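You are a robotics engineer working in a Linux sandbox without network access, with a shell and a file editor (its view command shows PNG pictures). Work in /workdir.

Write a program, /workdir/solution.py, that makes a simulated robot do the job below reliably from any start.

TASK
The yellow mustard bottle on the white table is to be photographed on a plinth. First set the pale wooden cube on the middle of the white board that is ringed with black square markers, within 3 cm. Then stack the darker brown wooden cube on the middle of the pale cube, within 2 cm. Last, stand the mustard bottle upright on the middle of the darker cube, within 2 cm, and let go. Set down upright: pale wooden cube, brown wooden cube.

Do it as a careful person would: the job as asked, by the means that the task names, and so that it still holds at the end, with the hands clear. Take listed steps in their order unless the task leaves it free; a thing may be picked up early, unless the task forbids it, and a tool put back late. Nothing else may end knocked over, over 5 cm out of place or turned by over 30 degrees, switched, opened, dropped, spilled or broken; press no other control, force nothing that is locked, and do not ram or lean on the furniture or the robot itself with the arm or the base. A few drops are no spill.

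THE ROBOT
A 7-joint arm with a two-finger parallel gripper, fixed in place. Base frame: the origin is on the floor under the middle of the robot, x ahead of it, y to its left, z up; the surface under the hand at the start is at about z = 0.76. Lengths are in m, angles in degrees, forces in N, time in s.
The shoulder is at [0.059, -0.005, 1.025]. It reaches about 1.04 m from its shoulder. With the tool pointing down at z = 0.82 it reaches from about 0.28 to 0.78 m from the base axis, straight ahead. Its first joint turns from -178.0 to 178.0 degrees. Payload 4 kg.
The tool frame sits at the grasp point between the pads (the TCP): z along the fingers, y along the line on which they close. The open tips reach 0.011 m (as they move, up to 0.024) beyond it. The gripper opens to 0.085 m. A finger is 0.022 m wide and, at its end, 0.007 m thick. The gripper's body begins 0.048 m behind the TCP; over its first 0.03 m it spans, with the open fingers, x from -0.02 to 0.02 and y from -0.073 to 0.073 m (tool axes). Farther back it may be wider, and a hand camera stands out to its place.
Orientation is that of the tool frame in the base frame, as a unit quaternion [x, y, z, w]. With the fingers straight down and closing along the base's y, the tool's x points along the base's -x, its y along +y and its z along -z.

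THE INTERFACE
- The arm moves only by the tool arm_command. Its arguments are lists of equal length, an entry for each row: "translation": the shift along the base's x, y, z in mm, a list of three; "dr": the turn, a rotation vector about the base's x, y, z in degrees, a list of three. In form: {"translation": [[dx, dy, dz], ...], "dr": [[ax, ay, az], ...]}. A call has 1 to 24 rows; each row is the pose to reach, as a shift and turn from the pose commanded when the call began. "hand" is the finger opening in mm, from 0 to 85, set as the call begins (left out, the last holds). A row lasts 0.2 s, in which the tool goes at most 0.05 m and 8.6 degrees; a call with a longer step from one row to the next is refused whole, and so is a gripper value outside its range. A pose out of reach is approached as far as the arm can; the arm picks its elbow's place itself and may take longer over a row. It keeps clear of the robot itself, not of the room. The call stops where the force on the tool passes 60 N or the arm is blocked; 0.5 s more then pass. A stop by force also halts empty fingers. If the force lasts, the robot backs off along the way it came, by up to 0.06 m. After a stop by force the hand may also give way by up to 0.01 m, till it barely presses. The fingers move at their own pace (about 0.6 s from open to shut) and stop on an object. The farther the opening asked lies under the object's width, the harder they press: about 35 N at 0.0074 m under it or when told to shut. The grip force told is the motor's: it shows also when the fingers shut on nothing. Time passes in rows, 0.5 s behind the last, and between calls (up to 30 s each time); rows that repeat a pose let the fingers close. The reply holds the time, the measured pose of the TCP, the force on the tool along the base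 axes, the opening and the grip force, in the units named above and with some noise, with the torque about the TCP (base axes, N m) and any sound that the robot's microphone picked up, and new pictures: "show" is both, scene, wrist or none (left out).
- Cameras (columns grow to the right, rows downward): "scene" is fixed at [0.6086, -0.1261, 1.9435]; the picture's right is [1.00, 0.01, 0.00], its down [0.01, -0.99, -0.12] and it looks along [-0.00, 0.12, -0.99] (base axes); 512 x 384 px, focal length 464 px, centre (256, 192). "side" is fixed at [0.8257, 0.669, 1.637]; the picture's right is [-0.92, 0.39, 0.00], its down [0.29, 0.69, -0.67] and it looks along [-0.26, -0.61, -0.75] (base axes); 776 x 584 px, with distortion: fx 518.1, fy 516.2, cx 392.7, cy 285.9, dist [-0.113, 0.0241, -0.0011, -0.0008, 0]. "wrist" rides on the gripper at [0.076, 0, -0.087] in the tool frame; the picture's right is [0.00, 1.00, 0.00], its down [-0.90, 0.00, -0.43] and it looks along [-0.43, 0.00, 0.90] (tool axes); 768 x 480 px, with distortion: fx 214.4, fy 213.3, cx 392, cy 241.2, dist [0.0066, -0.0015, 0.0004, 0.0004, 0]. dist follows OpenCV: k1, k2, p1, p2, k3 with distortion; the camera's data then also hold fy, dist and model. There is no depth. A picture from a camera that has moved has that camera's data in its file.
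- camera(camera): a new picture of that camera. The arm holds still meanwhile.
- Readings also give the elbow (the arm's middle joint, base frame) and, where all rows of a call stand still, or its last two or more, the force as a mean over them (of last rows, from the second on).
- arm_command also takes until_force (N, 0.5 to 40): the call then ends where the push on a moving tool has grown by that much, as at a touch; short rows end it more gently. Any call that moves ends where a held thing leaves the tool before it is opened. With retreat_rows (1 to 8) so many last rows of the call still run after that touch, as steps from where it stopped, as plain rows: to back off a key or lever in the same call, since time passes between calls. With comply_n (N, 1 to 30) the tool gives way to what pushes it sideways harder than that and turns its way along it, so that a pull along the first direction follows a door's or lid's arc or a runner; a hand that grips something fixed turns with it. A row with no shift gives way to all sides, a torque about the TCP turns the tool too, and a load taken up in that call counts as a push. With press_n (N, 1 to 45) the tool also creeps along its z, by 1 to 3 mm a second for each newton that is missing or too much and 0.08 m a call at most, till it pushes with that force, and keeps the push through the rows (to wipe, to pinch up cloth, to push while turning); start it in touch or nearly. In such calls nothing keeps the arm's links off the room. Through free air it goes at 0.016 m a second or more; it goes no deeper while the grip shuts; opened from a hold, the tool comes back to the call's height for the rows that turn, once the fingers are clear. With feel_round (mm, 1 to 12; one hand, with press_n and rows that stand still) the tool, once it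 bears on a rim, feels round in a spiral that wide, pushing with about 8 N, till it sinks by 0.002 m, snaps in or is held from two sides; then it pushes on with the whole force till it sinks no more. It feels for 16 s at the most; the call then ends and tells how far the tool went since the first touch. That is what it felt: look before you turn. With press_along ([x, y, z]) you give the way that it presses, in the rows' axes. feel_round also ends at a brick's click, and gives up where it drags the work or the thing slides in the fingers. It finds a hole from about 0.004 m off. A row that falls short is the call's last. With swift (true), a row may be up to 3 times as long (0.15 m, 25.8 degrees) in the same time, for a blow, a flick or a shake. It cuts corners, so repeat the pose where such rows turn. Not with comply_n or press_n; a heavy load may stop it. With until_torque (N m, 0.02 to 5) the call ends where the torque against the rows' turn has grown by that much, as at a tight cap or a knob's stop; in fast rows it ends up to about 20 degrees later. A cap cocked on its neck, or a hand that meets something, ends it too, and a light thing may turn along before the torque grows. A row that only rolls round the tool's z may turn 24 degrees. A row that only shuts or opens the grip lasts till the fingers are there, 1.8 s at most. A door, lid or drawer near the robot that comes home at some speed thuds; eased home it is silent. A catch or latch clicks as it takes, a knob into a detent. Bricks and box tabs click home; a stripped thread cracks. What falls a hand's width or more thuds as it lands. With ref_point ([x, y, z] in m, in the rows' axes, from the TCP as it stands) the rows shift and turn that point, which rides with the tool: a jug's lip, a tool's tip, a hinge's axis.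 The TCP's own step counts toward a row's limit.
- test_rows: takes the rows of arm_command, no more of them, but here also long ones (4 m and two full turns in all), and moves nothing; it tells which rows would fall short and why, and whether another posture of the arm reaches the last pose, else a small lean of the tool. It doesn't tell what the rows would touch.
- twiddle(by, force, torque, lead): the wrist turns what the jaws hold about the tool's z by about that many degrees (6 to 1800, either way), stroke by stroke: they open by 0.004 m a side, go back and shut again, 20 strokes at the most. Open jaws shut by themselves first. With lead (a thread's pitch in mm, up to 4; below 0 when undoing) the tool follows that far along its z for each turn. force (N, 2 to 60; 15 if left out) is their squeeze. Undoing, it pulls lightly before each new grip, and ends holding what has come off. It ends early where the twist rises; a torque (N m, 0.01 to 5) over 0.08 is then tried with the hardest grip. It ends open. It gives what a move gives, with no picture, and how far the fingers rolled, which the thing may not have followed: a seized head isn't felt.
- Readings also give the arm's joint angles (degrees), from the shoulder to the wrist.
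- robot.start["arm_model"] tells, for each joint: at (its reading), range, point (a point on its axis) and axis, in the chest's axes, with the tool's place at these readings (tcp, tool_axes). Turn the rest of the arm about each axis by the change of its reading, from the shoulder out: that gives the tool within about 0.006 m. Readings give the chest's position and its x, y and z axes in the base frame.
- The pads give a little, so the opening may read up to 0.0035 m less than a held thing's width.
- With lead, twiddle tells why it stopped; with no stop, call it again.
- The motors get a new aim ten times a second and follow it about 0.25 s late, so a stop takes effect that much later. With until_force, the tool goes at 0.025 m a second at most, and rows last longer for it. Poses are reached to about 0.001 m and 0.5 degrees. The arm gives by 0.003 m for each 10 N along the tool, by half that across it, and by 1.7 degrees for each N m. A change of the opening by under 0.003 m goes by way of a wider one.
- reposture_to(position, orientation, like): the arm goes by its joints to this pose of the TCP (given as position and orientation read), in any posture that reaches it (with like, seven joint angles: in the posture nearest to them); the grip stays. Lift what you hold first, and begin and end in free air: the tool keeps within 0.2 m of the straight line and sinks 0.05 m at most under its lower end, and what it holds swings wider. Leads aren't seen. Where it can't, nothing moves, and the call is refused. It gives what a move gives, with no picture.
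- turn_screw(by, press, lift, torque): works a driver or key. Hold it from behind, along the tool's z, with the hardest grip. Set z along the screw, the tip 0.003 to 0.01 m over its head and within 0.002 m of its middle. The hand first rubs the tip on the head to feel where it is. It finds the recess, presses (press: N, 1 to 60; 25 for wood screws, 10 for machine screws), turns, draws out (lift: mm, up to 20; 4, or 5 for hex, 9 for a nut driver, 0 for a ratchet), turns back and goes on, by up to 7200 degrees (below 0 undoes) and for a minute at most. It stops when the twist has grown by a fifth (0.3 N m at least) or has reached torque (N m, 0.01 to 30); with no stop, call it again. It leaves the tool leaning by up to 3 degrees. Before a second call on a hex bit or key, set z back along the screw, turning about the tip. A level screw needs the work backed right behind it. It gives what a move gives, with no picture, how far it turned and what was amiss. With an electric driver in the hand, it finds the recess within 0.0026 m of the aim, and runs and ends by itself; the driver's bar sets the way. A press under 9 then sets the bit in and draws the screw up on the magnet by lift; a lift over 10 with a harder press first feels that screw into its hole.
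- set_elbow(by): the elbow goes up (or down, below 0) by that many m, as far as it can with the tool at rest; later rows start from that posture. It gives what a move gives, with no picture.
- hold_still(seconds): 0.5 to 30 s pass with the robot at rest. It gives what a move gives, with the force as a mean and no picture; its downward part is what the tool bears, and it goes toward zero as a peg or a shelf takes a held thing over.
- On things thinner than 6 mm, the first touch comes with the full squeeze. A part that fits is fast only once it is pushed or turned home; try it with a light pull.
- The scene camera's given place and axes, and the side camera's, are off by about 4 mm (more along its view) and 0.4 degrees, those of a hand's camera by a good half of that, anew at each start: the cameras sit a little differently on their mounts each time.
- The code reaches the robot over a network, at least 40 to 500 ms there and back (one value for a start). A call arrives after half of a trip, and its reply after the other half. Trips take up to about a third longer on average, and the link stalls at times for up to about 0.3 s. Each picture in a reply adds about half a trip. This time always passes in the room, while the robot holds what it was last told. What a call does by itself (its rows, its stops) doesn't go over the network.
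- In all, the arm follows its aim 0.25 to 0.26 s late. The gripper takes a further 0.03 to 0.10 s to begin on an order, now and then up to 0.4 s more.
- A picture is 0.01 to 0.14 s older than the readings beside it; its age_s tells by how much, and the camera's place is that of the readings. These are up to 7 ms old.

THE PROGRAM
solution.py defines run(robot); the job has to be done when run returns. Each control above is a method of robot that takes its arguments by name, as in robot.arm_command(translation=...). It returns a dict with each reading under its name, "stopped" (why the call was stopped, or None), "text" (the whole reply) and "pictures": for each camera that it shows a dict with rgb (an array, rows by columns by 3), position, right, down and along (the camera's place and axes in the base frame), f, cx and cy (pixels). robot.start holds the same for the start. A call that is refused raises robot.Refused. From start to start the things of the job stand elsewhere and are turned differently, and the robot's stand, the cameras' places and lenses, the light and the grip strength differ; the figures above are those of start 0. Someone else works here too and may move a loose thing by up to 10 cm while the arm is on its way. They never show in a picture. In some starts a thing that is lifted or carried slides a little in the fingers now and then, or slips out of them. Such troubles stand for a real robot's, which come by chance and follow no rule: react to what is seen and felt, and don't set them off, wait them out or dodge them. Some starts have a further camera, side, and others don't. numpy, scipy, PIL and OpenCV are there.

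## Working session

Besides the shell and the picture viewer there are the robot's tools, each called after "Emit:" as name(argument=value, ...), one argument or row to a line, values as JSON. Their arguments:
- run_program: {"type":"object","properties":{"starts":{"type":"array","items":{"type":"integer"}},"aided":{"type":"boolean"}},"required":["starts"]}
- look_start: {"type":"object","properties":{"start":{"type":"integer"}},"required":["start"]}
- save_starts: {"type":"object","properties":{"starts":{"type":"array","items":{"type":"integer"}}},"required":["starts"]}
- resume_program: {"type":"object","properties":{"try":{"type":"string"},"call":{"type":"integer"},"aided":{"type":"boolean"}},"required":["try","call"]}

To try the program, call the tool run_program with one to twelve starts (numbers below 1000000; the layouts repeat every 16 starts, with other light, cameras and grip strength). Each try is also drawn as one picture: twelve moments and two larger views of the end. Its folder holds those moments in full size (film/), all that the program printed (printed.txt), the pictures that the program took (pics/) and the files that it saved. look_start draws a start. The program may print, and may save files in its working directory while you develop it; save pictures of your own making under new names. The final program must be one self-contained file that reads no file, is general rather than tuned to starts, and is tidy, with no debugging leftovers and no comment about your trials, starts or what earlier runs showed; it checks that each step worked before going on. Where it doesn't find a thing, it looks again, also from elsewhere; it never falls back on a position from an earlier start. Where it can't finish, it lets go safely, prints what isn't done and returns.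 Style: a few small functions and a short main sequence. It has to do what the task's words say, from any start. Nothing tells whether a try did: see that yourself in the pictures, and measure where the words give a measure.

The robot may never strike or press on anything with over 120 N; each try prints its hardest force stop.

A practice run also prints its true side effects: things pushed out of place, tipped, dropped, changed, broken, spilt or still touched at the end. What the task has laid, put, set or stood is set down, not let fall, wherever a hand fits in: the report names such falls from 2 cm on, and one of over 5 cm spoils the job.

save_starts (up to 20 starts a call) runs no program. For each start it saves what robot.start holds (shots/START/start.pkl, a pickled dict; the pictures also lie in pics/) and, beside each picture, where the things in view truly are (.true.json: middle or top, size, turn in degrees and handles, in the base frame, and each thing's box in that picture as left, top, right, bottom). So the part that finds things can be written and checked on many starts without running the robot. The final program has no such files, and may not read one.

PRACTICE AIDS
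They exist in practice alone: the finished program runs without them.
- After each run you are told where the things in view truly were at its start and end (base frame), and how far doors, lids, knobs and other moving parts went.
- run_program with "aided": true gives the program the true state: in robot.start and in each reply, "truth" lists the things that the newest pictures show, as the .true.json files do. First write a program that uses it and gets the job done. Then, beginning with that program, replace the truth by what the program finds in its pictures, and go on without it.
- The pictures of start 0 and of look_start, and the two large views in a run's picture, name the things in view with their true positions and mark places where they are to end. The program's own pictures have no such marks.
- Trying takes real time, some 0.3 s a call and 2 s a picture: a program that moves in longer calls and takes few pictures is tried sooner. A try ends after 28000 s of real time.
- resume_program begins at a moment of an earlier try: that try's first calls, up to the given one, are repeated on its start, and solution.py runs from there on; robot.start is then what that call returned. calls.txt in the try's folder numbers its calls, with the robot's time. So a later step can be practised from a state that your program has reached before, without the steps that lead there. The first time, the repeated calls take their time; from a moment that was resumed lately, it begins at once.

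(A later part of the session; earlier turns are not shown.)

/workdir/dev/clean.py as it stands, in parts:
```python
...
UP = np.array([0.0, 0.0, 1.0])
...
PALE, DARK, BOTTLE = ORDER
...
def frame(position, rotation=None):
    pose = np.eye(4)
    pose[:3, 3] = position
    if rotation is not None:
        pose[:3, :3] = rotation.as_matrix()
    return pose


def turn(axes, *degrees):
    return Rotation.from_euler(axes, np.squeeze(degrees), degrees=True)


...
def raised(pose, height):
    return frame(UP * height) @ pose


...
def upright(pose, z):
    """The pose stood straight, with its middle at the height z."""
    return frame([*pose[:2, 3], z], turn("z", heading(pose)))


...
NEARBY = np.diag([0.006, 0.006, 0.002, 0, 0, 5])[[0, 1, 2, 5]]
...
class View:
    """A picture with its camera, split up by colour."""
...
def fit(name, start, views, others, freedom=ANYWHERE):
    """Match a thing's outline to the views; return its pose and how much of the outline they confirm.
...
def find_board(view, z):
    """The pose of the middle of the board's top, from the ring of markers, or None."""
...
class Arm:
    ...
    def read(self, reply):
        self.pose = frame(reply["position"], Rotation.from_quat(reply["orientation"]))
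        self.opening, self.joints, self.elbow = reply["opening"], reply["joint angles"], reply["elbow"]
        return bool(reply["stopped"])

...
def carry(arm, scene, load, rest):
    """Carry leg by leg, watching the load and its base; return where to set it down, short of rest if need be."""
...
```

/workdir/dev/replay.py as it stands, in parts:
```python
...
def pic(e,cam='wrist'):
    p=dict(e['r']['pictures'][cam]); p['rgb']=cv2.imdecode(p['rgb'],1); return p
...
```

Emit:
run_program(
  starts=[600,601,602,603,604,605,606,607,608,609,610,611],
  aided=false,
)

```text
start 600: the program ran to its end; ended at 228 s after 148 calls; force stops 0; side effects: none; picture: runs/020_start600/film.png
truly, at the start (base frame, m): pale wooden cube middle [0.073, 0.639, 0.792], turned 171.0 degrees; marker board top [0.443, 0.696, 0.763], turned 43.0 degrees; dark wooden cube middle [0.373, 0.222, 0.79], turned -21.0 degrees; mustard bottle middle [0.301, 0.754, 0.843], turned 45.0 degrees; soup can middle [-0.036, 0.658, 0.811], turned 45.0 degrees
truly, at the end (base frame, m): pale wooden cube middle [0.444, 0.695, 0.795], turned 151.0 degrees; marker board top [0.443, 0.696, 0.763], turned 43.0 degrees; dark wooden cube middle [0.445, 0.695, 0.857], turned 61.0 degrees; mustard bottle middle [0.444, 0.694, 0.967], turned 61.0 degrees; nozzle cap middle [0.444, 0.694, 1.056], turned 61.0 degrees
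The bottle stands on the two cubes in the middle of the board.

start 601: the program ran to its end; ended at 396 s after 226 calls; force stops 0; side effects: none; picture: runs/020_start601/film.png
truly, at the start (base frame, m): pale wooden cube middle [0.246, 0.395, 0.792], turned -88.0 degrees; marker board top [0.554, 0.584, 0.763], turned 43.0 degrees; dark wooden cube middle [0.297, 0.222, 0.79], turned -175.0 degrees; mustard bottle middle [0.483, 0.728, 0.843], turned 45.0 degrees
truly, at the end (base frame, m): pale wooden cube middle [0.557, 0.586, 0.795], turned -131.0 degrees; marker board top [0.555, 0.584, 0.763], turned 43.0 degrees; dark wooden cube middle [0.556, 0.587, 0.857], turned 139.0 degrees; mustard bottle middle [0.558, 0.587, 0.967], turned 49.0 degrees; nozzle cap middle [0.558, 0.587, 1.056], turned 49.0 degrees
The pale cube slipped out of the fingers.
The dark cube slipped out of the fingers.
The bottle stands on the two cubes in the middle of the board.

start 602: the program ran to its end; ended at 480 s after 271 calls; force stops 0; side effects: none; picture: runs/020_start602/film.png
truly, at the start (base frame, m): pale wooden cube middle [0.265, 0.269, 0.792], turned -133.0 degrees; marker board top [0.664, 0.474, 0.763], turned 43.0 degrees; dark wooden cube middle [0.582, -0.012, 0.79], turned -44.0 degrees; mustard bottle middle [0.51, 0.75, 0.843], turned 45.0 degrees; marker board middle [0.664, 0.474, 0.761], turned 43.0 degrees; soup can middle [0.186, 0.436, 0.811], turned 45.0 degrees
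truly, at the end (base frame, m): pale wooden cube middle [0.664, 0.474, 0.795], turned 128.0 degrees; marker board top [0.664, 0.474, 0.763], turned 43.0 degrees; dark wooden cube middle [0.665, 0.48, 0.857], turned 38.0 degrees; mustard bottle middle [0.668, 0.484, 0.967], turned 38.0 degrees; nozzle cap middle [0.668, 0.484, 1.056], turned 38.0 degrees; soup can middle [0.186, 0.436, 0.811], turned 45.0 degrees
truly, parts that move: scale power button slides from 0 (shut) to 2 (open) mm: -0 at the start, -0 to -0 on the way, -0 at the end; kitchen scale tare button slides from 0 (shut) to 2 (open) mm: -0 at the start, -0 to -0 on the way, -0 at the end
The dark cube slipped out of the fingers.
The dark cube slipped out of the fingers.
The dark cube slipped out of the fingers.
The dark cube slipped out of the fingers.
The bottle stands on the two cubes in the middle of the board.

start 603: the program ran to its end; ended at 219 s after 141 calls; force stops 0; side effects: none; picture: runs/020_start603/film.png
truly, at the start (base frame, m): pale wooden cube middle [0.043, 0.569, 0.792], turned -160.0 degrees; marker board top [0.41, 0.728, 0.763], turned 43.0 degrees; dark wooden cube middle [0.47, 0.254, 0.79], turned -153.0 degrees; mustard bottle middle [0.269, 0.725, 0.843], turned 45.0 degrees; soup can middle [-0.068, 0.69, 0.811], turned 45.0 degrees; nozzle cap middle [0.269, 0.725, 0.932], turned 45.0 degrees
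truly, at the end (base frame, m): pale wooden cube middle [0.41, 0.727, 0.795], turned 154.0 degrees; marker board top [0.41, 0.728, 0.763], turned 43.0 degrees; dark wooden cube middle [0.409, 0.729, 0.857], turned -116.0 degrees; mustard bottle middle [0.41, 0.729, 0.967], turned 65.0 degrees; nozzle cap middle [0.41, 0.729, 1.056], turned 65.0 degrees
The bottle stands on the two cubes in the middle of the board.

start 604: the program ran to its end; ended at 232 s after 135 calls; force stops 0; side effects: none; picture: runs/020_start604/film.png
truly, at the start (base frame, m): pale wooden cube middle [0.464, 0.236, 0.792], turned 66.0 degrees; marker board top [0.707, 0.431, 0.763], turned 43.0 degrees; dark wooden cube middle [0.602, 0.067, 0.79], turned 75.0 degrees; mustard bottle middle [0.367, 0.496, 0.843], turned 45.0 degrees; nozzle cap middle [0.367, 0.496, 0.932], turned 45.0 degrees
truly, at the end (base frame, m): pale wooden cube middle [0.708, 0.432, 0.795], turned 34.0 degrees; marker board top [0.707, 0.431, 0.763], turned 43.0 degrees; dark wooden cube middle [0.709, 0.435, 0.857], turned 124.0 degrees; mustard bottle middle [0.713, 0.434, 0.967], turned 34.0 degrees; nozzle cap middle [0.713, 0.434, 1.056], turned 34.0 degrees; soup can middle [0.228, 0.394, 0.811], turned 45.0 degrees
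The dark cube was not where I reached for it.
The bottle stands on the two cubes in the middle of the board.

start 605: the program ran to its end; ended at 393 s after 228 calls; force stops 0; side effects: none; picture: runs/020_start605/film.png
truly, at the start (base frame, m): pale wooden cube middle [0.311, 0.537, 0.792], turned 58.0 degrees; marker board top [0.675, 0.588, 0.763], turned 43.0 degrees; dark wooden cube middle [0.506, 0.194, 0.79], turned -133.0 degrees; mustard bottle middle [0.416, 0.732, 0.843], turned 45.0 degrees
truly, at the end (base frame, m): pale wooden cube middle [0.677, 0.589, 0.795], turned 43.0 degrees; marker board top [0.675, 0.588, 0.763], turned 43.0 degrees; dark wooden cube middle [0.678, 0.591, 0.857], turned -137.0 degrees; mustard bottle middle [0.682, 0.591, 0.967], turned 43.0 degrees; nozzle cap middle [0.682, 0.591, 1.056], turned 43.0 degrees; soup can middle [0.197, 0.55, 0.811], turned 45.0 degrees
The dark cube slipped out of the fingers.
The dark cube slipped out of the fingers.
The bottle stands on the two cubes in the middle of the board.

start 606: the program ran to its end; ended at 195 s after 119 calls; force stops 0; side effects: none; picture: runs/020_start606/film.png
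truly, at the start (base frame, m): pale wooden cube middle [0.278, 0.097, 0.792], turned 115.0 degrees; marker board top [0.847, -0.011, 0.763], turned -2.0 degrees; dark wooden cube middle [0.516, -0.054, 0.79], turned -147.0 degrees; mustard bottle middle [0.694, 0.081, 0.843], turned 0.0 degrees; soup can middle [0.483, 0.3, 0.811], turned 0.0 degrees
truly, at the end (base frame, m): pale wooden cube middle [0.85, -0.012, 0.795], turned -1.0 degrees; marker board top [0.847, -0.011, 0.763], turned -2.0 degrees; dark wooden cube middle [0.854, -0.012, 0.857], turned 179.0 degrees; mustard bottle middle [0.866, -0.016, 0.967], turned -1.0 degrees; nozzle cap middle [0.866, -0.016, 1.056], turned -1.0 degrees; soup can middle [0.483, 0.3, 0.811], turned 0.0 degrees
The bottle stands on the two cubes in the middle of the board.

start 607: the program ran to its end; ended at 253 s after 133 calls; force stops 0; side effects: none; picture: runs/020_start607/film.png
truly, at the start (base frame, m): pale wooden cube middle [0.366, 0.261, 0.792], turned -145.0 degrees; marker board top [0.518, 0.62, 0.763], turned 43.0 degrees; dark wooden cube middle [0.505, 0.16, 0.79], turned 180.0 degrees; mustard bottle middle [0.318, 0.561, 0.843], turned 45.0 degrees
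truly, at the end (base frame, m): pale wooden cube middle [0.517, 0.621, 0.795], turned -36.0 degrees; marker board top [0.518, 0.62, 0.763], turned 43.0 degrees; dark wooden cube middle [0.518, 0.622, 0.857], turned -126.0 degrees; mustard bottle middle [0.519, 0.623, 0.967], turned 54.0 degrees; nozzle cap middle [0.519, 0.623, 1.056], turned 54.0 degrees
The bottle stands on the two cubes in the middle of the board.

start 608: the program ran to its end; ended at 297 s after 167 calls; force stops 0; side effects: none; picture: runs/020_start608/film.png
truly, at the start (base frame, m): pale wooden cube middle [0.455, 0.167, 0.792], turned -118.0 degrees; marker board top [0.869, -0.011, 0.763], turned -2.0 degrees; dark wooden cube middle [0.449, -0.262, 0.79], turned -98.0 degrees; mustard bottle middle [0.814, 0.178, 0.843], turned 0.0 degrees; soup can middle [0.504, 0.3, 0.811], turned 0.0 degrees
truly, at the end (base frame, m): pale wooden cube middle [0.872, -0.01, 0.795], turned -90.0 degrees; marker board top [0.869, -0.011, 0.763], turned -2.0 degrees; dark wooden cube middle [0.873, -0.009, 0.857], turned -91.0 degrees; mustard bottle middle [0.874, -0.006, 0.967], turned 0.0 degrees; nozzle cap middle [0.874, -0.006, 1.056], turned 0.0 degrees; soup can middle [0.504, 0.3, 0.811], turned 0.0 degrees
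The pale cube was not where I reached for it.
The pale cube slipped out of the fingers.
The bottle stands on the two cubes in the middle of the board.

start 609: the program ran to its end; ended at 226 s after 126 calls; force stops 0; side effects: none; picture: runs/020_start609/film.png
truly, at the start (base frame, m): pale wooden cube middle [0.354, 0.167, 0.792], turned 167.0 degrees; marker board top [0.728, 0.411, 0.763], turned 43.0 degrees; dark wooden cube middle [0.656, -0.069, 0.79], turned 67.0 degrees; mustard bottle middle [0.527, 0.641, 0.843], turned 45.0 degrees; soup can middle [0.25, 0.373, 0.811], turned 45.0 degrees
truly, at the end (base frame, m): pale wooden cube middle [0.728, 0.411, 0.795], turned -58.0 degrees; marker board top [0.728, 0.411, 0.763], turned 43.0 degrees; dark wooden cube middle [0.727, 0.411, 0.857], turned 122.0 degrees; mustard bottle middle [0.726, 0.41, 0.967], turned 32.0 degrees; nozzle cap middle [0.726, 0.41, 1.056], turned 32.0 degrees; soup can middle [0.25, 0.373, 0.811], turned 45.0 degrees
truly, parts that move: scale power button slides from 0 (shut) to 2 (open) mm: -0 at the start, -0 to -0 on the way, -0 at the end; kitchen scale tare button slides from 0 (shut) to 2 (open) mm: -0 at the start, -0 to -0 on the way, -0 at the end
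The bottle stands on the two cubes in the middle of the board.

start 610: the program ran to its end; ended at 198 s after 114 calls; force stops 0; side effects: none; picture: runs/020_start610/film.png
truly, at the start (base frame, m): pale wooden cube middle [0.372, 0.274, 0.792], turned -64.0 degrees; marker board top [0.845, -0.011, 0.763], turned -2.0 degrees; dark wooden cube middle [0.535, -0.179, 0.79], turned 84.0 degrees; mustard bottle middle [0.782, 0.147, 0.843], turned 0.0 degrees; soup can middle [0.48, 0.3, 0.811], turned 0.0 degrees; nozzle cap middle [0.782, 0.147, 0.932], turned 0.0 degrees
truly, at the end (base frame, m): pale wooden cube middle [0.844, -0.013, 0.795], turned -91.0 degrees; marker board top [0.845, -0.011, 0.763], turned -2.0 degrees; dark wooden cube middle [0.845, -0.013, 0.857], turned 89.0 degrees; mustard bottle middle [0.843, -0.011, 0.967], turned -1.0 degrees; nozzle cap middle [0.843, -0.011, 1.056], turned -1.0 degrees; soup can middle [0.48, 0.3, 0.811], turned 0.0 degrees
The bottle stands on the two cubes in the middle of the board.

start 611: the program ran to its end; ended at 253 s after 168 calls; force stops 0; side effects: none; picture: runs/020_start611/film.png
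truly, at the start (base frame, m): pale wooden cube middle [0.299, 0.279, 0.792], turned 118.0 degrees; marker board top [0.237, 0.755, 0.763], turned 88.0 degrees; dark wooden cube middle [0.351, 0.456, 0.79], turned 142.0 degrees; mustard bottle middle [0.036, 0.835, 0.843], turned 90.0 degrees
truly, at the end (base frame, m): pale wooden cube middle [0.236, 0.757, 0.795], turned 77.0 degrees; marker board top [0.237, 0.755, 0.763], turned 88.0 degrees; dark wooden cube middle [0.236, 0.756, 0.857], turned 166.0 degrees; mustard bottle middle [0.234, 0.756, 0.967], turned 76.0 degrees; nozzle cap middle [0.234, 0.756, 1.056], turned 76.0 degrees; soup can middle [-0.075, 0.39, 0.811], turned 90.0 degrees
The pale cube slipped out of the fingers.
The bottle stands on the two cubes in the middle of the board.
```

```bash
cd /workdir && ls runs/020_start606 runs/020_start606/pics | head -80; cat dev/stats.py | head -40; cut -c1-260 runs/020_start606/calls.txt | tail -32
```

```text
runs/020_start606:
calls.txt
film
film.png
pics
printed.txt
solution.py

runs/020_start606/pics:
000_scene.json
000_scene.png
000_side.json
000_side.png
000_wrist.json
000_wrist.png
004_wrist.json
004_wrist.png
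007_wrist.json
007_wrist.png
017_wrist.json
017_wrist.png
019_wrist.json
019_wrist.png
023_wrist.json
023_wrist.png
026_wrist.json
026_wrist.png
029_wrist.json
029_wrist.png
032_wrist.json
032_wrist.png
035_wrist.json
035_wrist.png
037_wrist.json
037_wrist.png
040_wrist.json
040_wrist.png
042_wrist.json
042_wrist.png
045_wrist.json
045_wrist.png
047_wrist.json
047_wrist.png
051_wrist.json
051_wrist.png
059_wrist.json
059_wrist.png
062_wrist.json
062_wrist.png
070_wrist.json
070_wrist.png
071_wrist.json
071_wrist.png
076_wrist.json
076_wrist.png
078_wrist.json
078_wrist.png
081_wrist.json
081_wrist.png
084_wrist.json
084_wrist.png
087_wrist.json
087_wrist.png
089_wrist.json
089_wrist.png
092_wrist.json
092_wrist.png
095_wrist.json
095_wrist.png
103_wrist.json
103_wrist.png
106_wrist.json
106_wrist.png
113_wrist.json
113_wrist.png
114_wrist.json
114_wrist.png
119_wrist.json
119_wrist.png
121_wrist.json
import sys,glob,re,pickle,collections,numpy as np
np.set_printoptions(precision=2,suppress=True,linewidth=180)
S=collections.defaultdict(list); Q=[]
for d in sorted(glob.glob(sys.argv[1])):
    for l in open(d+'/dev.txt'):
        if re.search('OFF|refused|NONE|Traceback|Error|PICK .* False',l) or ('stop:' in l and 'as much' not in l and 'left the tool' not in l): print(d[-8:],l.strip()[:150])
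        m=re.search(r'(locate|under|held) (\w+).* err \[(.*?)\] yaw (\S+) tilt (\d+)/(\d+) score (\S+)/',l)
        if m:
            e=np.array(m[3].split(),float); S[m[1],m[2]].append([np.hypot(*e[:2]),abs(e[2]),abs(float(m[4])),float(m[7])])
            if np.linalg.norm(e)>11 and m[2]!='can' or np.linalg.norm(e)>20: print(d[-8:],l.strip()[:130])
    for m,kw,r in pickle.load(open(d+'/calls.pkl','rb')):
        if isinstance(r,dict) and 'joint angles' in r: Q.append(r['joint angles']+[r['elbow'][2]])
for k in sorted(S):
    a=np.array(S[k]); print(k,len(a),'max xy,z,yaw',a.max(0)[:3],'score',np.percentile(a[:,3],[0,5,50]))
Q=np.array(Q); print(Q.min(0),Q.max(0))
88 146.5 s test_rows
89 148.1 s arm_command
90 149.7 s arm_command
91 151.4 s arm_command
92 151.5 s camera
93 152.0 s camera
94 152.8 s test_rows
95 153.8 s arm_command
96 156.8 s arm_command
97 156.8 s camera
98 160.1 s arm_command
99 160.2 s camera
100 163.9 s arm_command
101 163.9 s camera
102 166.4 s arm_command
103 168.4 s arm_command
104 168.5 s camera
105 171.8 s arm_command
106 171.8 s camera
107 175.9 s arm_command
108 176.0 s camera
109 180.1 s arm_command
110 182.7 s arm_command
111 182.8 s camera
112 185.2 s arm_command
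113 188.0 s arm_command
114 189.6 s arm_command
115 191.2 s arm_command
116 191.3 s camera
117 193.3 s arm_command
118 194.7 s arm_command
119 194.8 s camera
```

View /workdir/runs/020_start606/film.png

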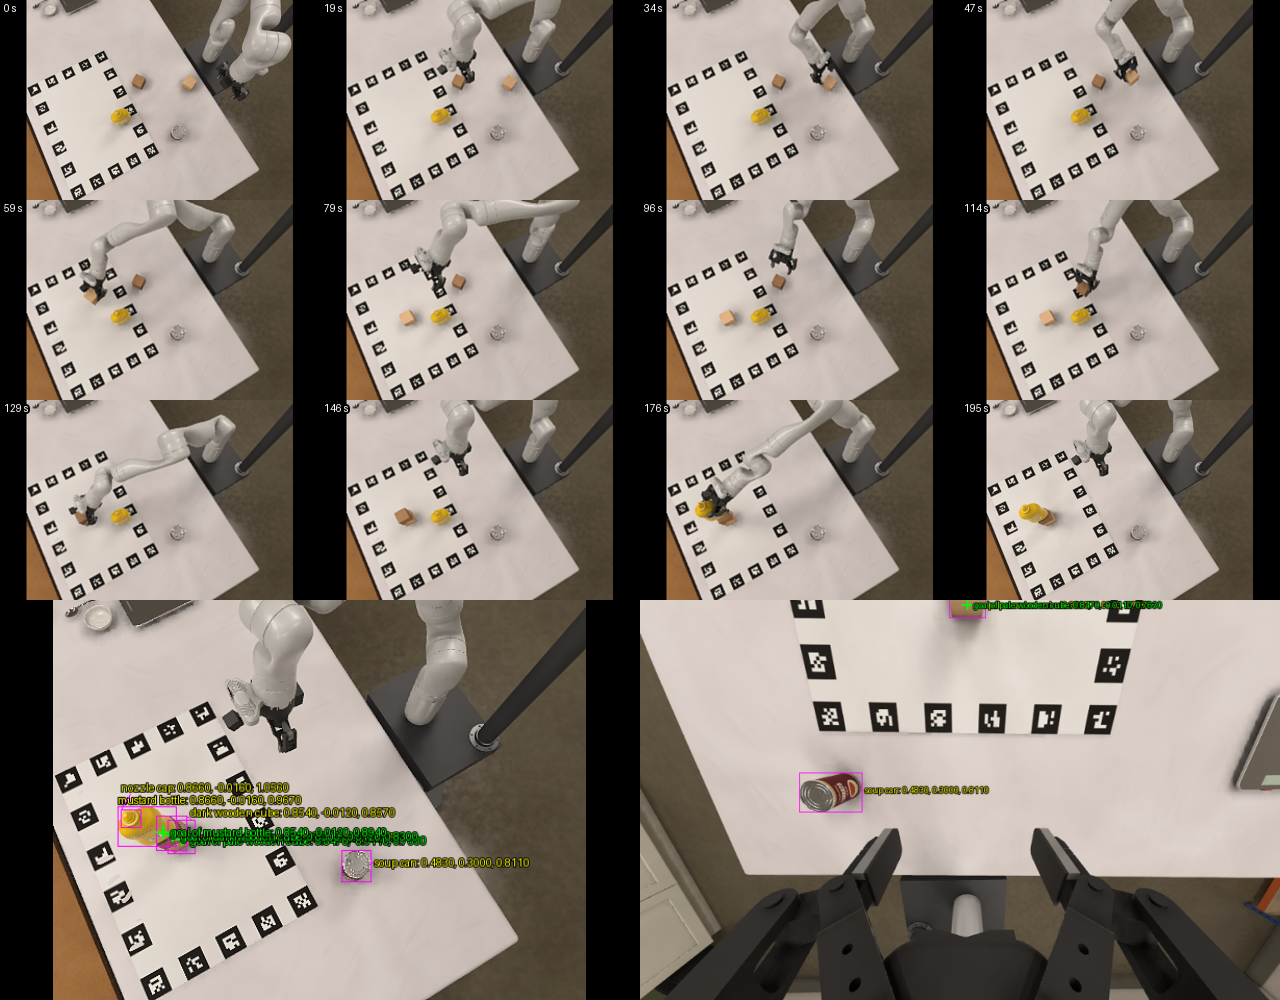

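```bash
cd /workdir && ls runs/020_start606/pics/*.png | tail -18 | xargs -n1 basename | tr '\n' ' '; cat > dev/t_606.py <<'E'
import sys,json,glob,numpy as np,cv2
sys.path.insert(0,'/workdir/dev')
from clean import *
np.set_printoptions(precision=4,suppress=True,linewidth=170)
def load(p):
    j=json.load(open(p[:-4]+'.json')); j['rgb']=cv2.imread(p)[...,::-1].copy(); return j
P=sorted(glob.glob('/workdir/runs/020_start606/pics/*wrist.png'))
pale=frame([0.85,-0.012,0.795],turn('z',-1)); dark=frame([0.854,-0.012,0.857],turn('z',179)); bot=frame([0.694,0.081,0.843])
ims=[]
for p in P[-17:]:
    j=load(p); v=View(j)
    pose,s=fit(DARK,dark,[v],{PALE:pale})
    b=find_board(v,0.7615)
    print(p[-13:],np.array(j['position']),'dark err',(pose-dark)[:3,3]*1000,round(s,2), None if b is None else b[:3,3])
    ims.append(cv2.resize(j['rgb'][...,::-1],(512,320)))
ims=ims[-9:]
cv2.imwrite('/workdir/dev/m606.png',np.vstack([np.hstack(ims[i:i+3]) for i in (0,3,6)]))
E
python3 dev/t_606.py
```

```text
084_wrist.png 087_wrist.png 089_wrist.png 092_wrist.png 095_wrist.png 103_wrist.png 106_wrist.png 113_wrist.png 114_wrist.png 119_wrist.png 121_wrist.png 123_wrist.png 127_wrist.png 129_wrist.png 132_wrist.png 135_wrist.png 141_wrist.png 144_wrist.png 087_wrist.png [ 0.6107 -0.0404  0.9716] dark err [0. 0. 0.] -1 None
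089_wrist.png [ 0.7397 -0.0255  1.0438] dark err [-25.8611 -20.3092   0.2435] 0.02 [ 0.848  -0.0105  0.768 ]
092_wrist.png [ 0.8589 -0.0137  1.0364] dark err [-15.0548   8.627    1.2306] -1.24 [ 0.847  -0.0113  0.7677]
095_wrist.png [ 0.8572 -0.0116  0.9848] dark err [-0.1248  0.584   3.4136] 1.3 [ 0.8471 -0.0116  0.7674]
103_wrist.png [ 0.6648 -0.0082  1.234 ] dark err [ 3.6282  0.3569 -0.05  ] 0.84 [ 0.8493 -0.0109  0.7656]
106_wrist.png [ 0.5831 -0.0077  1.2183] dark err [0. 0. 0.] -1 None
113_wrist.png [0.602  0.0817 1.0787] dark err [ 4.7516 -1.8965 -0.0128] 0.84 [ 0.8467 -0.0127  0.7662]
114_wrist.png [0.6021 0.0816 1.079 ] dark err [ 50.421  -12.9209   0.6138] -0.49 [ 0.8464 -0.0124  0.767 ]
119_wrist.png [0.6165 0.0799 1.0451] dark err [30.1303 -9.1735  0.6068] -0.42 [ 0.846  -0.0123  0.7674]
121_wrist.png [0.6313 0.0797 1.0145] dark err [ 7.0063 -3.5343  0.2241] 0.56 [ 0.8458 -0.0125  0.7675]
123_wrist.png [0.6505 0.0797 0.9792] dark err [ 0.7562 -6.9294  0.3949] 0.27 [ 0.8453 -0.0124  0.7675]
127_wrist.png [0.6483 0.0786 1.0345] dark err [ 8.3767 -3.6811  0.2898] 0.83 [ 0.8455 -0.0127  0.7677]
129_wrist.png [0.7174 0.0459 1.1494] dark err [2.091  0.6435 0.0049] 0.18 None
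132_wrist.png [ 0.8169 -0.0113  1.157 ] dark err [0. 0. 0.] 0.0 None
135_wrist.png [ 0.8225 -0.0159  1.1037] dark err [0. 0. 0.] 0.0 None
141_wrist.png [ 0.6665 -0.0078  1.2344] dark err [ 4.2411 -0.5575  0.0118] 0.26 [ 0.8491 -0.011   0.7659]
144_wrist.png [ 0.5833 -0.0069  1.2174] dark err [0. 0. 0.] -1 None
```

View /workdir/dev/m606.png

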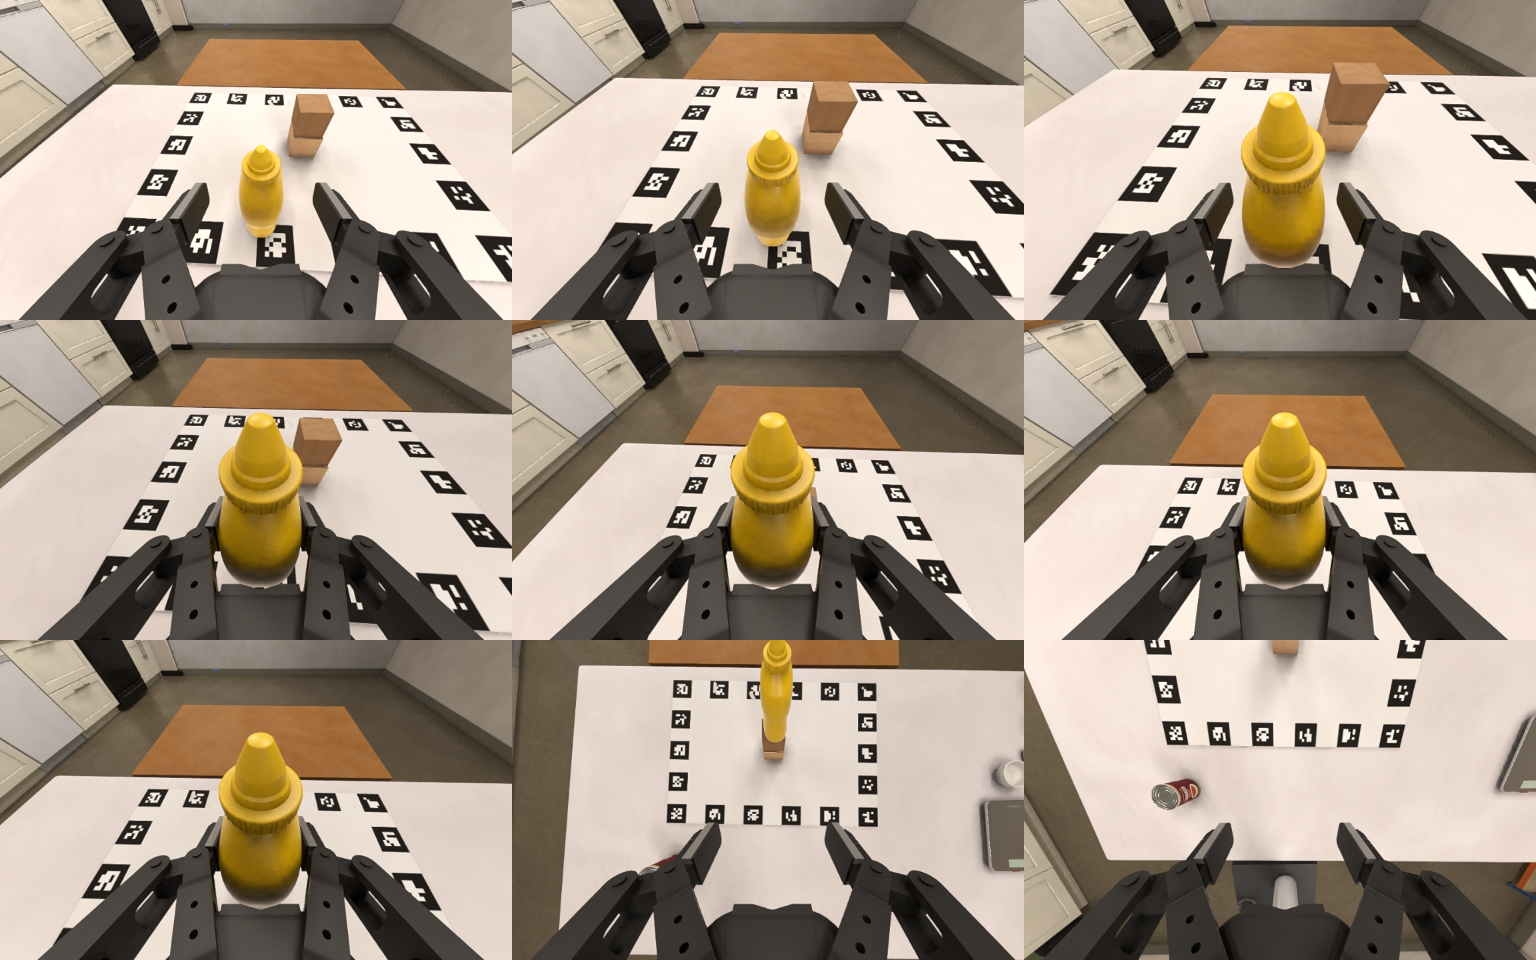

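```bash
cd /workdir && cat dev/shim.py; tail -42 runs/019_start503/dev.txt | cut -c1-170; cat dev/replay.py
```

```text
# ======== development shim ========
import pickle as _pk, functools as _ft, time as _tm, traceback as _tb
_N={'pale wooden cube':PALE,'dark wooden cube':DARK,'mustard bottle':BOTTLE,'soup can':CAN}
_S=dict(log=[],truth={},clock=0,f=None,call=0)
def _say(*a): print(f"[{_S['call']} {_S['clock']:.0f}s]",*a,file=_S['f'],flush=True)
def _note(m,kw,r):
    _S['clock']=r.get('clock',_S['clock'])
    for t in r.get('truth',[]):
        if t['name'] in _N: _S['truth'][_N[t['name']]]=t
        elif t['name']=='marker board' and 'top' in t: _S['truth']['board']=dict(centre=t['top'],yaw=t['yaw'],tilt=0)
    _S['log'].append((m,kw,dict(r,pictures={k:dict(p,rgb=cv2.imencode('.png',p['rgb'])[1]) for k,p in r.get('pictures',{}).items()})))
    if r.get('stopped'): _say('   stop:',r['stopped'][:70],r.get('contact_force'),r.get('opening'))
    if 'would fall short' in r: _say('   short:',str(r['would fall short'])[:110])
    if m in('reposture_to','set_elbow'): _say('   '+m,_S.get('q'),'->',r['joint angles'],r['text'][:60].replace('\n',' | '))
    _S['q']=r.get('joint angles',_S.get('q'))
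class _Robot:
    def __init__(s,r): s.r=r; s.start=r.start; s.Refused=r.Refused; _note('start',{},r.start)
    def __getattr__(s,m):
        def call(**kw):
            _S['call']+=1
            try: r=getattr(s.r,m)(**kw)
            except s.Refused as e: _S['log'].append((m,kw,str(e))); _say('   refused',m,str(e)[:120]); raise
            _note(m,kw,r); return r
        return call
def _err(n,T):
    t=_S['truth'].get(n)
    if t is None: return f"{n} at {T[:3,3].round(3)}"
    return f"{n} err {((T[:3,3]-t['centre'])*1000).round(0)} yaw {wrap(heading(T)-t['yaw'],180 if n in(BOTTLE,'board') else 90):.0f} tilt {np.degrees(np.arccos(min(T[2,2],1))):.0f}/{t['tilt']}"
def _wrap(owner,name,after):
    f=owner[name] if isinstance(owner,dict) else getattr(owner,name)
    def g(*a,**k):
        t=_tm.process_time(); r=f(*a,**k); after(r,_tm.process_time()-t,*a,**k); return r
    owner.__setitem__(name,g) if isinstance(owner,dict) else setattr(owner,name,g)
_scores=[]
_wrap(globals(),'fit',lambda r,t,*a,**k:_scores.append(r[1]))
def _sc():
    s=max(_scores,default=-9); n=len(_scores); _scores.clear(); return f"score {s:.2f}/{n}"
_wrap(Scene,'locate',lambda r,t,s,n,v,*a,**k:_say(' locate',_err(n,s.things[n]) if r else n+' NONE',_sc(),f'{t:.1f}s'))
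_wrap(Scene,'locate_under',lambda r,t,s,n,v:_say(' under',_err(BASE[n],s.things[BASE[n]]),_sc()))
_wrap(Scene,'locate_board',lambda r,t,s,v:_say(' board',_err('board',s.board) if r else 'NONE'))
_wrap(Load,'watch',lambda r,t,s,v:_say(' held',_err(s.name,s.pose),_sc(),f"slide {(s.arm.pose@s.first_grip-s.pose)[2,3]*1000:.0f} open {s.arm.opening} foot {s.pose[2,3]-HEIGHT[s.name]/2-s.scene.level:.3f} {t:.1f}s"))
_wrap(globals(),'plan',lambda r,t,a,s,n,p:_say('PLAN',n,'grasp',coordinates([r[0]])[0][0].round(3)[[0,1,2,3,5]],'rel %.0f'%(facing(r[0])-bearing(r[0])),'rest',r[1][:3,3].round(3),f'{t:.1f}s'))
_wrap(globals(),'approach',lambda r,t,a,s,n,g:_say('APPROACH',n,r is not None,np.round(_scores,2)))
_wrap(globals(),'pick',lambda r,t,a,s,n,g:_say('PICK',n,r is not None,_sc(),a.opening,a.joints,r and round(r.sight_error,4)))
_wrap(globals(),'carry_way',lambda r,t,s,l,rest:_say('WAY',len(r),[round((p[2,3]-HEIGHT[l.name]/2-s.level)*100) for p in r],f'{t:.1f}s'))
_wrap(globals(),'set_down',lambda r,t,a,s,l,rest:_say('SET',l.name,r,rest[:3,3].round(3),a.joints))
_wrap(globals(),'survey',lambda r,t,a,s:_say('SURVEY',{n:(s.is_done(n),round(apart(s.things[n],s.goal(n))*1000)) for n in ORDER},a.joints))
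def _moved(r,t,a,way,*x,**k):
    d,w=difference(a.pose,way[-1])
    if not r and (np.linalg.norm(d)>.004 or np.linalg.norm(w)>2): _say('   OFF',(d*1000).round(0),w.round(0),a.joints)
_wrap(Arm,'move',_moved)
_run=run
def run(robot):
    np.set_printoptions(suppress=True,precision=3); _S['f']=open('dev.txt','w')
    try: _run(_Robot(robot))
    except Exception: _say(_tb.format_exc()); print('CRASH')
    _pk.dump(_S['log'],open('calls.pkl','wb'))
[154 266s]    set_elbow [80.2, 39.2, 31.9, 103.9, 11.2, -18.4, -31.3] -> [76.2, 38.0, 25.6, 103.8, 1.6, -18.0, -19.2] clock: 266.5 | position: [0.4744, 0.5866, 0.9703] | 
[155 266s]  locate bottle err [ 0. -0. -2.] yaw 1 tilt 0/0 score 0.57/5 0.4s
[156 266s]  locate bottle err [ 0. -0. -2.] yaw 1 tilt 0/0 score 0.47/5 0.4s
[157 266s] PLAN bottle grasp [ 0.511  0.626  0.87  45.772 60.   ] rel -8 rest [0.608 0.53  0.965] 0.1s
[164 282s] APPROACH bottle True [0.57 0.4  0.52]
[165 285s] PICK bottle True score 0.57/3 0.0545 [73.2, 53.5, 23.9, 94.8, -2.1, -23.8, -20.9] 0.0001
[165 285s] WAY 11 [7, 10, 13, 16, 17, 18, 18, 18, 18, 18, 18] 0.5s
[167 289s]    set_elbow [72.9, 45.6, 23.5, 94.2, -0.2, -16.0, -19.3] -> [69.6, 44.9, 18.1, 94.0, -9.1, -16.3, -7.7] clock: 288.9 | position: [0.5097, 0.6243, 0.9404] | or
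[168 289s]  held bottle err [ 1. -1. -1.] yaw 1 tilt 0/1 score 0.19/3 slide 39 open 0.0466 foot 0.030 0.3s
[168 289s]  locate dark cube err [ 2. -1. -2.] yaw 1 tilt 0/0 score 1.04/1 0.0s
[170 295s]    stop: stopped in row 11: the force on the tool changed by as much as was ask [0.0, -0.8, -2.8] 0.0466
[171 295s]  held bottle err [ 1. -1. -1.] yaw 1 tilt 0/1 score 0.19/3 slide 39 open 0.0466 foot 0.001 0.3s
[171 295s] SET bottle True [0.516 0.63  0.841] [69.1, 47.9, 17.4, 94.2, -9.3, -19.5, -8.2]
[180 310s]  board board err [ 0.  0. -3.] yaw 0 tilt 0/0
[180 310s]  locate can err [-3.  0.  1.] yaw -29 tilt 0/0 score 0.34/2 0.1s
[180 310s]  locate bottle err [-1.  0. -2.] yaw 2 tilt 0/0 score 0.53/29 2.9s
[180 310s]  locate dark cube err [-1. -1. -2.] yaw -0 tilt 0/0 score 0.68/1 0.0s
[180 310s]  under pale cube err [ 2.  1. -2.] yaw -0 tilt 0/0 score 0.31/1
[180 310s] SURVEY {'pale cube': (True, 2), 'dark cube': (True, 3), 'bottle': (np.False_, 140)} [57.4, 14.0, 19.2, 77.4, -5.7, 81.5, 5.2]
[181 310s] PLAN bottle grasp [ 0.51   0.628  0.87  45.694 60.   ] rel -9 rest [0.608 0.529 0.965] 0.1s
[185 321s]    set_elbow [71.7, 26.7, 20.6, 101.7, -3.6, 5.8, -8.4] -> [71.7, 26.7, 20.5, 101.8, -3.6, 5.8, -8.4] clock: 320.7 | position: [0.4562, 0.5298, 1.0045] | orien
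[187 324s]    set_elbow [76.4, 38.1, 24.1, 102.8, -7.7, -16.9, -11.0] -> [69.1, 36.9, 13.0, 102.7, -22.9, -18.8, 8.4] clock: 324.1 | position: [0.4723, 0.591, 0.9707] | o
[188 324s]  locate bottle err [ 0.  1. -2.] yaw 1 tilt 0/0 score 0.47/5 0.3s
[189 324s]  locate bottle err [ 0.  1. -2.] yaw 1 tilt 0/0 score 0.49/9 0.6s
[190 324s] PLAN bottle grasp [ 0.51   0.629  0.87  44.8   60.   ] rel -10 rest [0.608 0.529 0.965] 0.1s
[197 339s] APPROACH bottle True [0.52 0.35 0.52]
[198 342s] PICK bottle True score 0.52/3 0.0545 [64.6, 52.1, 9.1, 93.5, -20.0, -24.9, 5.1] 0.0002
[198 342s] WAY 11 [7, 10, 13, 16, 17, 18, 18, 18, 18, 18, 18] 0.4s
[200 344s]  held bottle err [ 1. -1. -1.] yaw 0 tilt 0/0 score 0.41/3 slide -0 open 0.0545 foot 0.067 0.2s
[200 344s]  locate dark cube err [ 2. -1. -2.] yaw 1 tilt 0/0 score 1.03/1 0.0s
[202 347s]  held bottle err [-1. -1. -1.] yaw 0 tilt 1/0 score 0.41/3 slide -1 open 0.0545 foot 0.127 0.2s
[202 347s]  locate dark cube NONE score 0.35/16 0.6s
[204 351s]  held bottle err [-1. -2. -2.] yaw 1 tilt 0/2 score 0.41/3 slide -0 open 0.0545 foot 0.180 0.3s
[206 359s]    stop: stopped in row 10: the force on the tool changed by as much as was ask [0.6, 0.6, -2.4] 0.0545
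[207 359s]  held bottle err [ 0. -1. -2.] yaw 1 tilt 0/1 score 0.43/3 slide 0 open 0.0545 foot 0.124 0.3s
[207 359s] SET bottle True [0.611 0.529 0.965] [38.1, 38.0, -7.7, 95.0, -6.2, -13.9, 10.5]
[215 373s]  board board err [-0.  0. -3.] yaw 0 tilt 0/0
[215 373s]  locate can err [-3.  0.  1.] yaw 38 tilt 0/0 score 0.34/2 0.1s
[215 373s]  locate bottle err [ 0.  0. -2.] yaw 1 tilt 0/0 score 0.59/25 2.0s
[215 373s]  under dark cube err [ 3. -1. -2.] yaw 1 tilt 0/0 score 0.00/1
[215 373s]  under pale cube err [ 2.  1. -2.] yaw -0 tilt 0/0 score 0.35/1
[215 373s] SURVEY {'pale cube': (True, 2), 'dark cube': (True, 1), 'bottle': (True, 2)} [47.4, 14.1, 4.9, 76.4, -1.3, 81.5, 1.2]
import pickle,cv2,numpy as np,sys
exec(open('/workdir/dev/clean.py').read())
N={'pale wooden cube':PALE,'dark wooden cube':DARK,'mustard bottle':BOTTLE,'soup can':CAN}
def load(run):
    L=pickle.load(open(f'/workdir/runs/{run}/calls.pkl','rb')); out=[]; truth={}; pose=None; op=None
    for m,kw,r in L:
        e=dict(m=m,kw=kw,r=r)
        if isinstance(r,dict):
            for t in r.get('truth',[]):
                if t['name'] in N: truth[N[t['name']]]=frame(t['centre'],turn('z',t['yaw']))
            if 'position' in r: pose=frame(r['position'],Rotation.from_quat(r['orientation'])); op=r['opening']
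        e.update(truth=dict(truth),pose=pose,opening=op); out.append(e)
    return out
def pic(e,cam='wrist'):
    p=dict(e['r']['pictures'][cam]); p['rgb']=cv2.imdecode(p['rgb'],1); return p
def draw(e,things,colour=None,box=(100,450,250,530),z=2):
    p=pic(e); v=View(p); im=cv2.resize(p['rgb'][:,:,::-1],None,fx=z,fy=z)
    for n,T in things.items(): cv2.polylines(im,[((o+.5)*z).astype(np.int32) for o in silhouette(v,n,T)],True,(255,0,0),1)
    if colour:
        for u,o in zip(*v.edges[colour]): im[u[1]*z:u[1]*z+z,u[0]*z:u[0]*z+z]=(0,200,0) if o else (0,0,255)
    return im[box[0]*z:box[1]*z,box[2]*z:box[3]*z].copy()
```

```bash
cd /workdir && cat > dev/t_base.py <<'E'
import glob,re,numpy as np
np.set_printoptions(precision=1,suppress=True,linewidth=170)
rows={'dark':[], 'bottle':[]}
for d in sorted(glob.glob('runs/0*')):
    try: L=open(d+'/dev.txt').read().splitlines()
    except FileNotFoundError: continue
    if int(d[5:8])<8: continue
    last={}; surv={}; carrying=None; carry=None; held=None; bz=None
    for l in L:
        m=re.search(r'(locate|under|held|board) (\w+).*err \[(.*?)\]',l)
        if m:
            e=np.array(m[3].split(),float)
            if m[1]=='board': bz=e[2]
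            elif m[1]=='held': held=e
            else:
                last[m[2]]=e
                if carrying: carry=e
        if 'SURVEY' in l: surv=dict(last)
        m=re.search(r'PICK (\w+).* True',l)
        if m: carrying=m[1]; carry=None
        m=re.search(r'SET (\w+).* True \[(.*?)\]',l)
        if m:
            z=float(m[2].split()[2]); n=m[1]; b={'dark':'pale','bottle':'dark'}.get(n)
            if b and z>(0.83 if n=='dark' else 0.9) and carry is not None and b in surv and held is not None:
                rows[n].append(np.r_[surv[b][:2],carry[:2],held[:2],bz])
        if 'SET' in l: carrying=None
for n,r in rows.items():
    r=np.array(r); h=lambda a:np.hypot(*a.T)
    print(n,len(r))
    for nm,a in (('survey',r[:,:2]),('carry',r[:,2:4]),('held',r[:,4:6]),('survey-held',r[:,:2]-r[:,4:6]),('carry-held',r[:,2:4]-r[:,4:6]),('carry-survey',r[:,2:4]-r[:,:2])):
        print('  ',nm,'rms %.1f'%np.sqrt((h(a)**2).mean()),np.sort(h(a))[-6:])
    print('board z',np.sort(r[:,6]))
E
python3 dev/t_base.py; grep -h "moved\|Someone" -r runs/019*/printed.txt | head -3
```

```text
dark 63
   survey rms 2.9 [4.5 5.  5.  5.1 5.4 5.4]
   carry rms 2.9 [4.5 4.5 4.5 5.4 5.4 6.4]
   held rms 2.2 [3.2 4.  4.1 4.1 4.5 4.5]
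   survey-held rms 2.3 [3.6 4.  4.  4.1 5.  5.7]
   carry-held rms 2.1 [3.2 3.6 4.  4.  4.1 5.1]
   carry-survey rms 1.8 [2.8 3.  3.2 3.2 4.2 4.2]
board z [-8. -8. -8. -8. -8. -7. -7. -6. -6. -6. -6. -5. -5. -5. -5. -4. -4. -4. -4. -4. -4. -4. -4. -4. -4. -4. -3. -3. -3. -3. -3. -3. -3. -3. -3. -3. -3. -2. -2. -2. -2. -2.
 -1. -1. -1. -1. -1. -1. -1. -1. -1. -1.  0. -0. -0.  0. -0.  1.  1.  2.  2.  2.  4.]
bottle 53
   survey rms 3.2 [5.  5.1 5.8 5.8 6.1 6.3]
   carry rms 3.1 [4.5 5.  5.  5.4 6.4 7.6]
   held rms 3.0 [4.5 4.5 4.5 5.1 5.4 7. ]
   survey-held rms 3.5 [6.3 6.4 6.4 6.4 8.1 8.1]
   carry-held rms 2.8 [4.1 4.5 5.1 5.8 6.1 6.4]
   carry-survey rms 3.2 [5.1 5.1 5.1 5.4 7.  8.1]
board z [-9. -9. -9. -8. -7. -7. -7. -6. -6. -6. -6. -5. -5. -5. -4. -4. -4. -4. -4. -4. -4. -3. -3. -3. -3. -3. -3. -3. -3. -3. -3. -3. -2. -2. -2. -2. -2. -1. -1. -1. -1. -1.
 -1.  0.  0.  0. -0.  1.  1.  2.  2.  3.  4.]
```

```bash
cd /workdir && cat > dev/t_606b.py <<'E'
import sys,json,glob,numpy as np,cv2
sys.path.insert(0,'/workdir/dev')
from clean import *
np.set_printoptions(precision=2,suppress=True,linewidth=170)
def load(n):
    p=f'/workdir/runs/020_start606/pics/{n:03d}_wrist.png'
    j=json.load(open(p[:-4]+'.json')); j['rgb']=cv2.imread(p)[...,::-1].copy(); return j
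pale=frame([0.85,-0.012,0.795],turn('z',-1)); dark=frame([0.854,-0.012,0.857],turn('z',179)); bot=frame([0.694,0.081,0.843])
oth={PALE:pale,DARK:dark}
cur=upright(bot,0.8415)
for n in (103,113,114):
    v=View(load(n)); p,s=fit(BOTTLE,cur,[v],oth); print(n,(p-bot)[:3,3]*1000,s); cur=upright(p,0.8415)
for n in (119,121,123):
    v=View(load(n)); p,s=fit(BOTTLE,cur,[v],oth,NEARBY); print(n,(p-bot)[:3,3]*1000,s)
def cam(j):
    T=np.eye(4); T[:3,:3]=np.array([j['right'],j['down'],j['along']]).T; T[:3,3]=j['position']; return T
g=np.linalg.inv(cam(load(123)))@p
gt=np.linalg.inv(cam(load(123)))@bot
for n in (127,129,132,135):
    j=load(n); C=cam(j); v=View(j); across=C[:3,0]
    fr=block_diag([0.004 * across, 0.004 * np.cross(across, UP), 0.02 * UP], [3 * across, UP])
    q,s=fit(BOTTLE,C@g,[v],oth,fr)
    print(n,'rigid truth',(C@gt)[:3,3]*1000,'rigid est',(C@g)[:3,3]*1000,'fit',q[:3,3]*1000,'up',np.degrees(q[:2,2]),round(s,2))
end=frame([0.866,-0.016,0.967],turn('z',-1))
v=View(load(141)); p,s=fit(BOTTLE,upright(end,0.9655),[v],oth); print('final',(p-end)[:3,3]*1000,s)
E
python3 dev/t_606b.py
```

```text
103 [ 1.58  1.7  -1.25] 0.5949638256542525
113 [ 0.56 -0.12 -0.28] 0.6562108307398281
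114 [ 0.66 -0.02 -0.24] 0.6939109534355158
119 [-0.07  0.39  1.21] 0.623602689632734
121 [-0.5   0.31  2.62] 0.5673190762076792
123 [-1.65  0.39  4.05] 0.6242398277961417
127 rigid truth [691.75  79.59 898.28] rigid est [690.11  79.99 902.33] fit [690.02  79.33 902.64] up [-0.23  0.11] 0.44
129 rigid truth [ 760.99   46.86 1013.22] rigid est [ 759.34   47.26 1017.27] fit [ 759.15   46.66 1017.76] up [-0.05  0.14] 0.43
132 rigid truth [ 859.82  -11.38 1020.6 ] rigid est [ 858.2   -10.94 1024.66] fit [ 858.48  -11.54 1025.4 ] up [0.03 0.21] 0.47
135 rigid truth [865.59 -15.88 967.36] rigid est [863.96 -15.44 971.41] fit [863.98 -16.06 971.89] up [0.1  0.18] 0.45
final [6.36 0.94 0.1 ] 0.4993845969972489
```

```bash
cd /workdir && cat > dev/t_sight.py <<'E'
import glob,re,sys,json
sys.path.insert(0,'/workdir/dev')
from replay import *
from multiprocessing import Pool
np.set_printoptions(precision=1,suppress=True,linewidth=170)
def one(d):
    try: L=open(d+'/dev.txt').read().splitlines(); E=load(d[5:])
    except FileNotFoundError: return []
    out=[]; carrying=None
    for l in L:
        m=re.search(r'PICK (\w+).* True.*\] (\S+)$',l)
        if m: carrying=m[1]; se=float(m[2])
        if 'SET' in l: carrying=None
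        m=re.search(r'held .* err \[(.*?)\]',l)
        if m: held=np.array(m[1].split(),float)
        m=re.search(r'^\[(\d+) .* locate (\w+ cube) err',l)
        if m and carrying:
            e=E[int(m[1])]; b=m[2]; T=e['truth']
            if e['m']!='camera' or b not in T: continue
            res=[]
            for k in (0,0.5,1):
                v=View(pic(e)); v.origin=v.origin-UP*se*k
                oth={n:raised(p,-0.0015+(se*(1-k) if n.startswith(carrying) else 0)) for n,p in T.items() if n!=b}
                p,s=fit(b,raised(T[b],-0.0015),[v],oth); res+=list((p-T[b])[:2,3]*1000)
            out.append([carrying=='bottle',se*1000,*held[:2],*res])
    return out
if __name__=='__main__':
    D=[d for d in sorted(glob.glob('runs/0*')) if int(d[5:8]) in (8,9,11,17,19)]
    with Pool(4) as P: R=np.array(sum(P.map(one,D),[]))
    h=lambda a:np.hypot(*a.T)
    for b in (0,1):
        r=R[R[:,0]==b]; print('bottle' if b else 'dark',len(r),'sight error',np.percentile(r[:,1],[0,10,50,90,100]))
        for i,k in enumerate((0,.5,1)):
            a=r[:,4+2*i:6+2*i]
            print('  k',k,'base rms %.1f'%np.sqrt((h(a)**2).mean()),'base-held rms %.1f'%np.sqrt((h(a-r[:,2:4])**2).mean()),np.sort(h(a-r[:,2:4]))[-8:])
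E
nproc; time python3 dev/t_sight.py
cat >> dev/t_606b.py <<'E'
for k in (0,.5,1):
    j=load(127); v=View(j); v.origin=v.origin-UP*0.0055*k
    p,s=fit(DARK,raised(dark,-0.0015),[v],{PALE:raised(pale,-0.0015),BOTTLE:raised(cam(j)@g,-0.0055*k)}); print(k,(p-dark)[:3,3]*1000,s)
E
python3 dev/t_606b.py | tail -3
```

```text
2
dark 76 sight error [-9.2 -5.8 -2.4  2.3  4.9]
  k 0 base rms 3.6 base-held rms 3.1 [5.  5.  5.7 6.5 6.6 6.7 6.9 8.2]
  k 0.5 base rms 3.6 base-held rms 3.0 [5.2 5.4 5.6 5.6 5.7 7.  7.1 7.7]
  k 1 base rms 4.0 base-held rms 3.3 [5.8 5.9 6.  6.8 6.9 7.1 7.2 7.6]
bottle 86 sight error [-4.8 -2.4  0.2  3.6  6.7]
  k 0 base rms 5.1 base-held rms 5.3 [ 6.6  6.8  7.   7.1  7.9  8.3  9.3 33.6]
  k 0.5 base rms 4.9 base-held rms 4.8 [ 5.4  5.4  5.5  5.7  6.4  7.1  8.7 34. ]
  k 1 base rms 5.1 base-held rms 4.7 [ 4.9  5.8  5.8  5.8  6.1  6.9  8.1 35.4]
0 [ 7.81 -4.6  -1.  ] 0.9359067501688193
0.5 [21.03 -4.92 -1.04] -0.5117789942430921
1 [26.04 -6.28 -0.89] -0.4633442890334855
real	1m52.155s
user	3m25.882s
sys	0m4.027s
```

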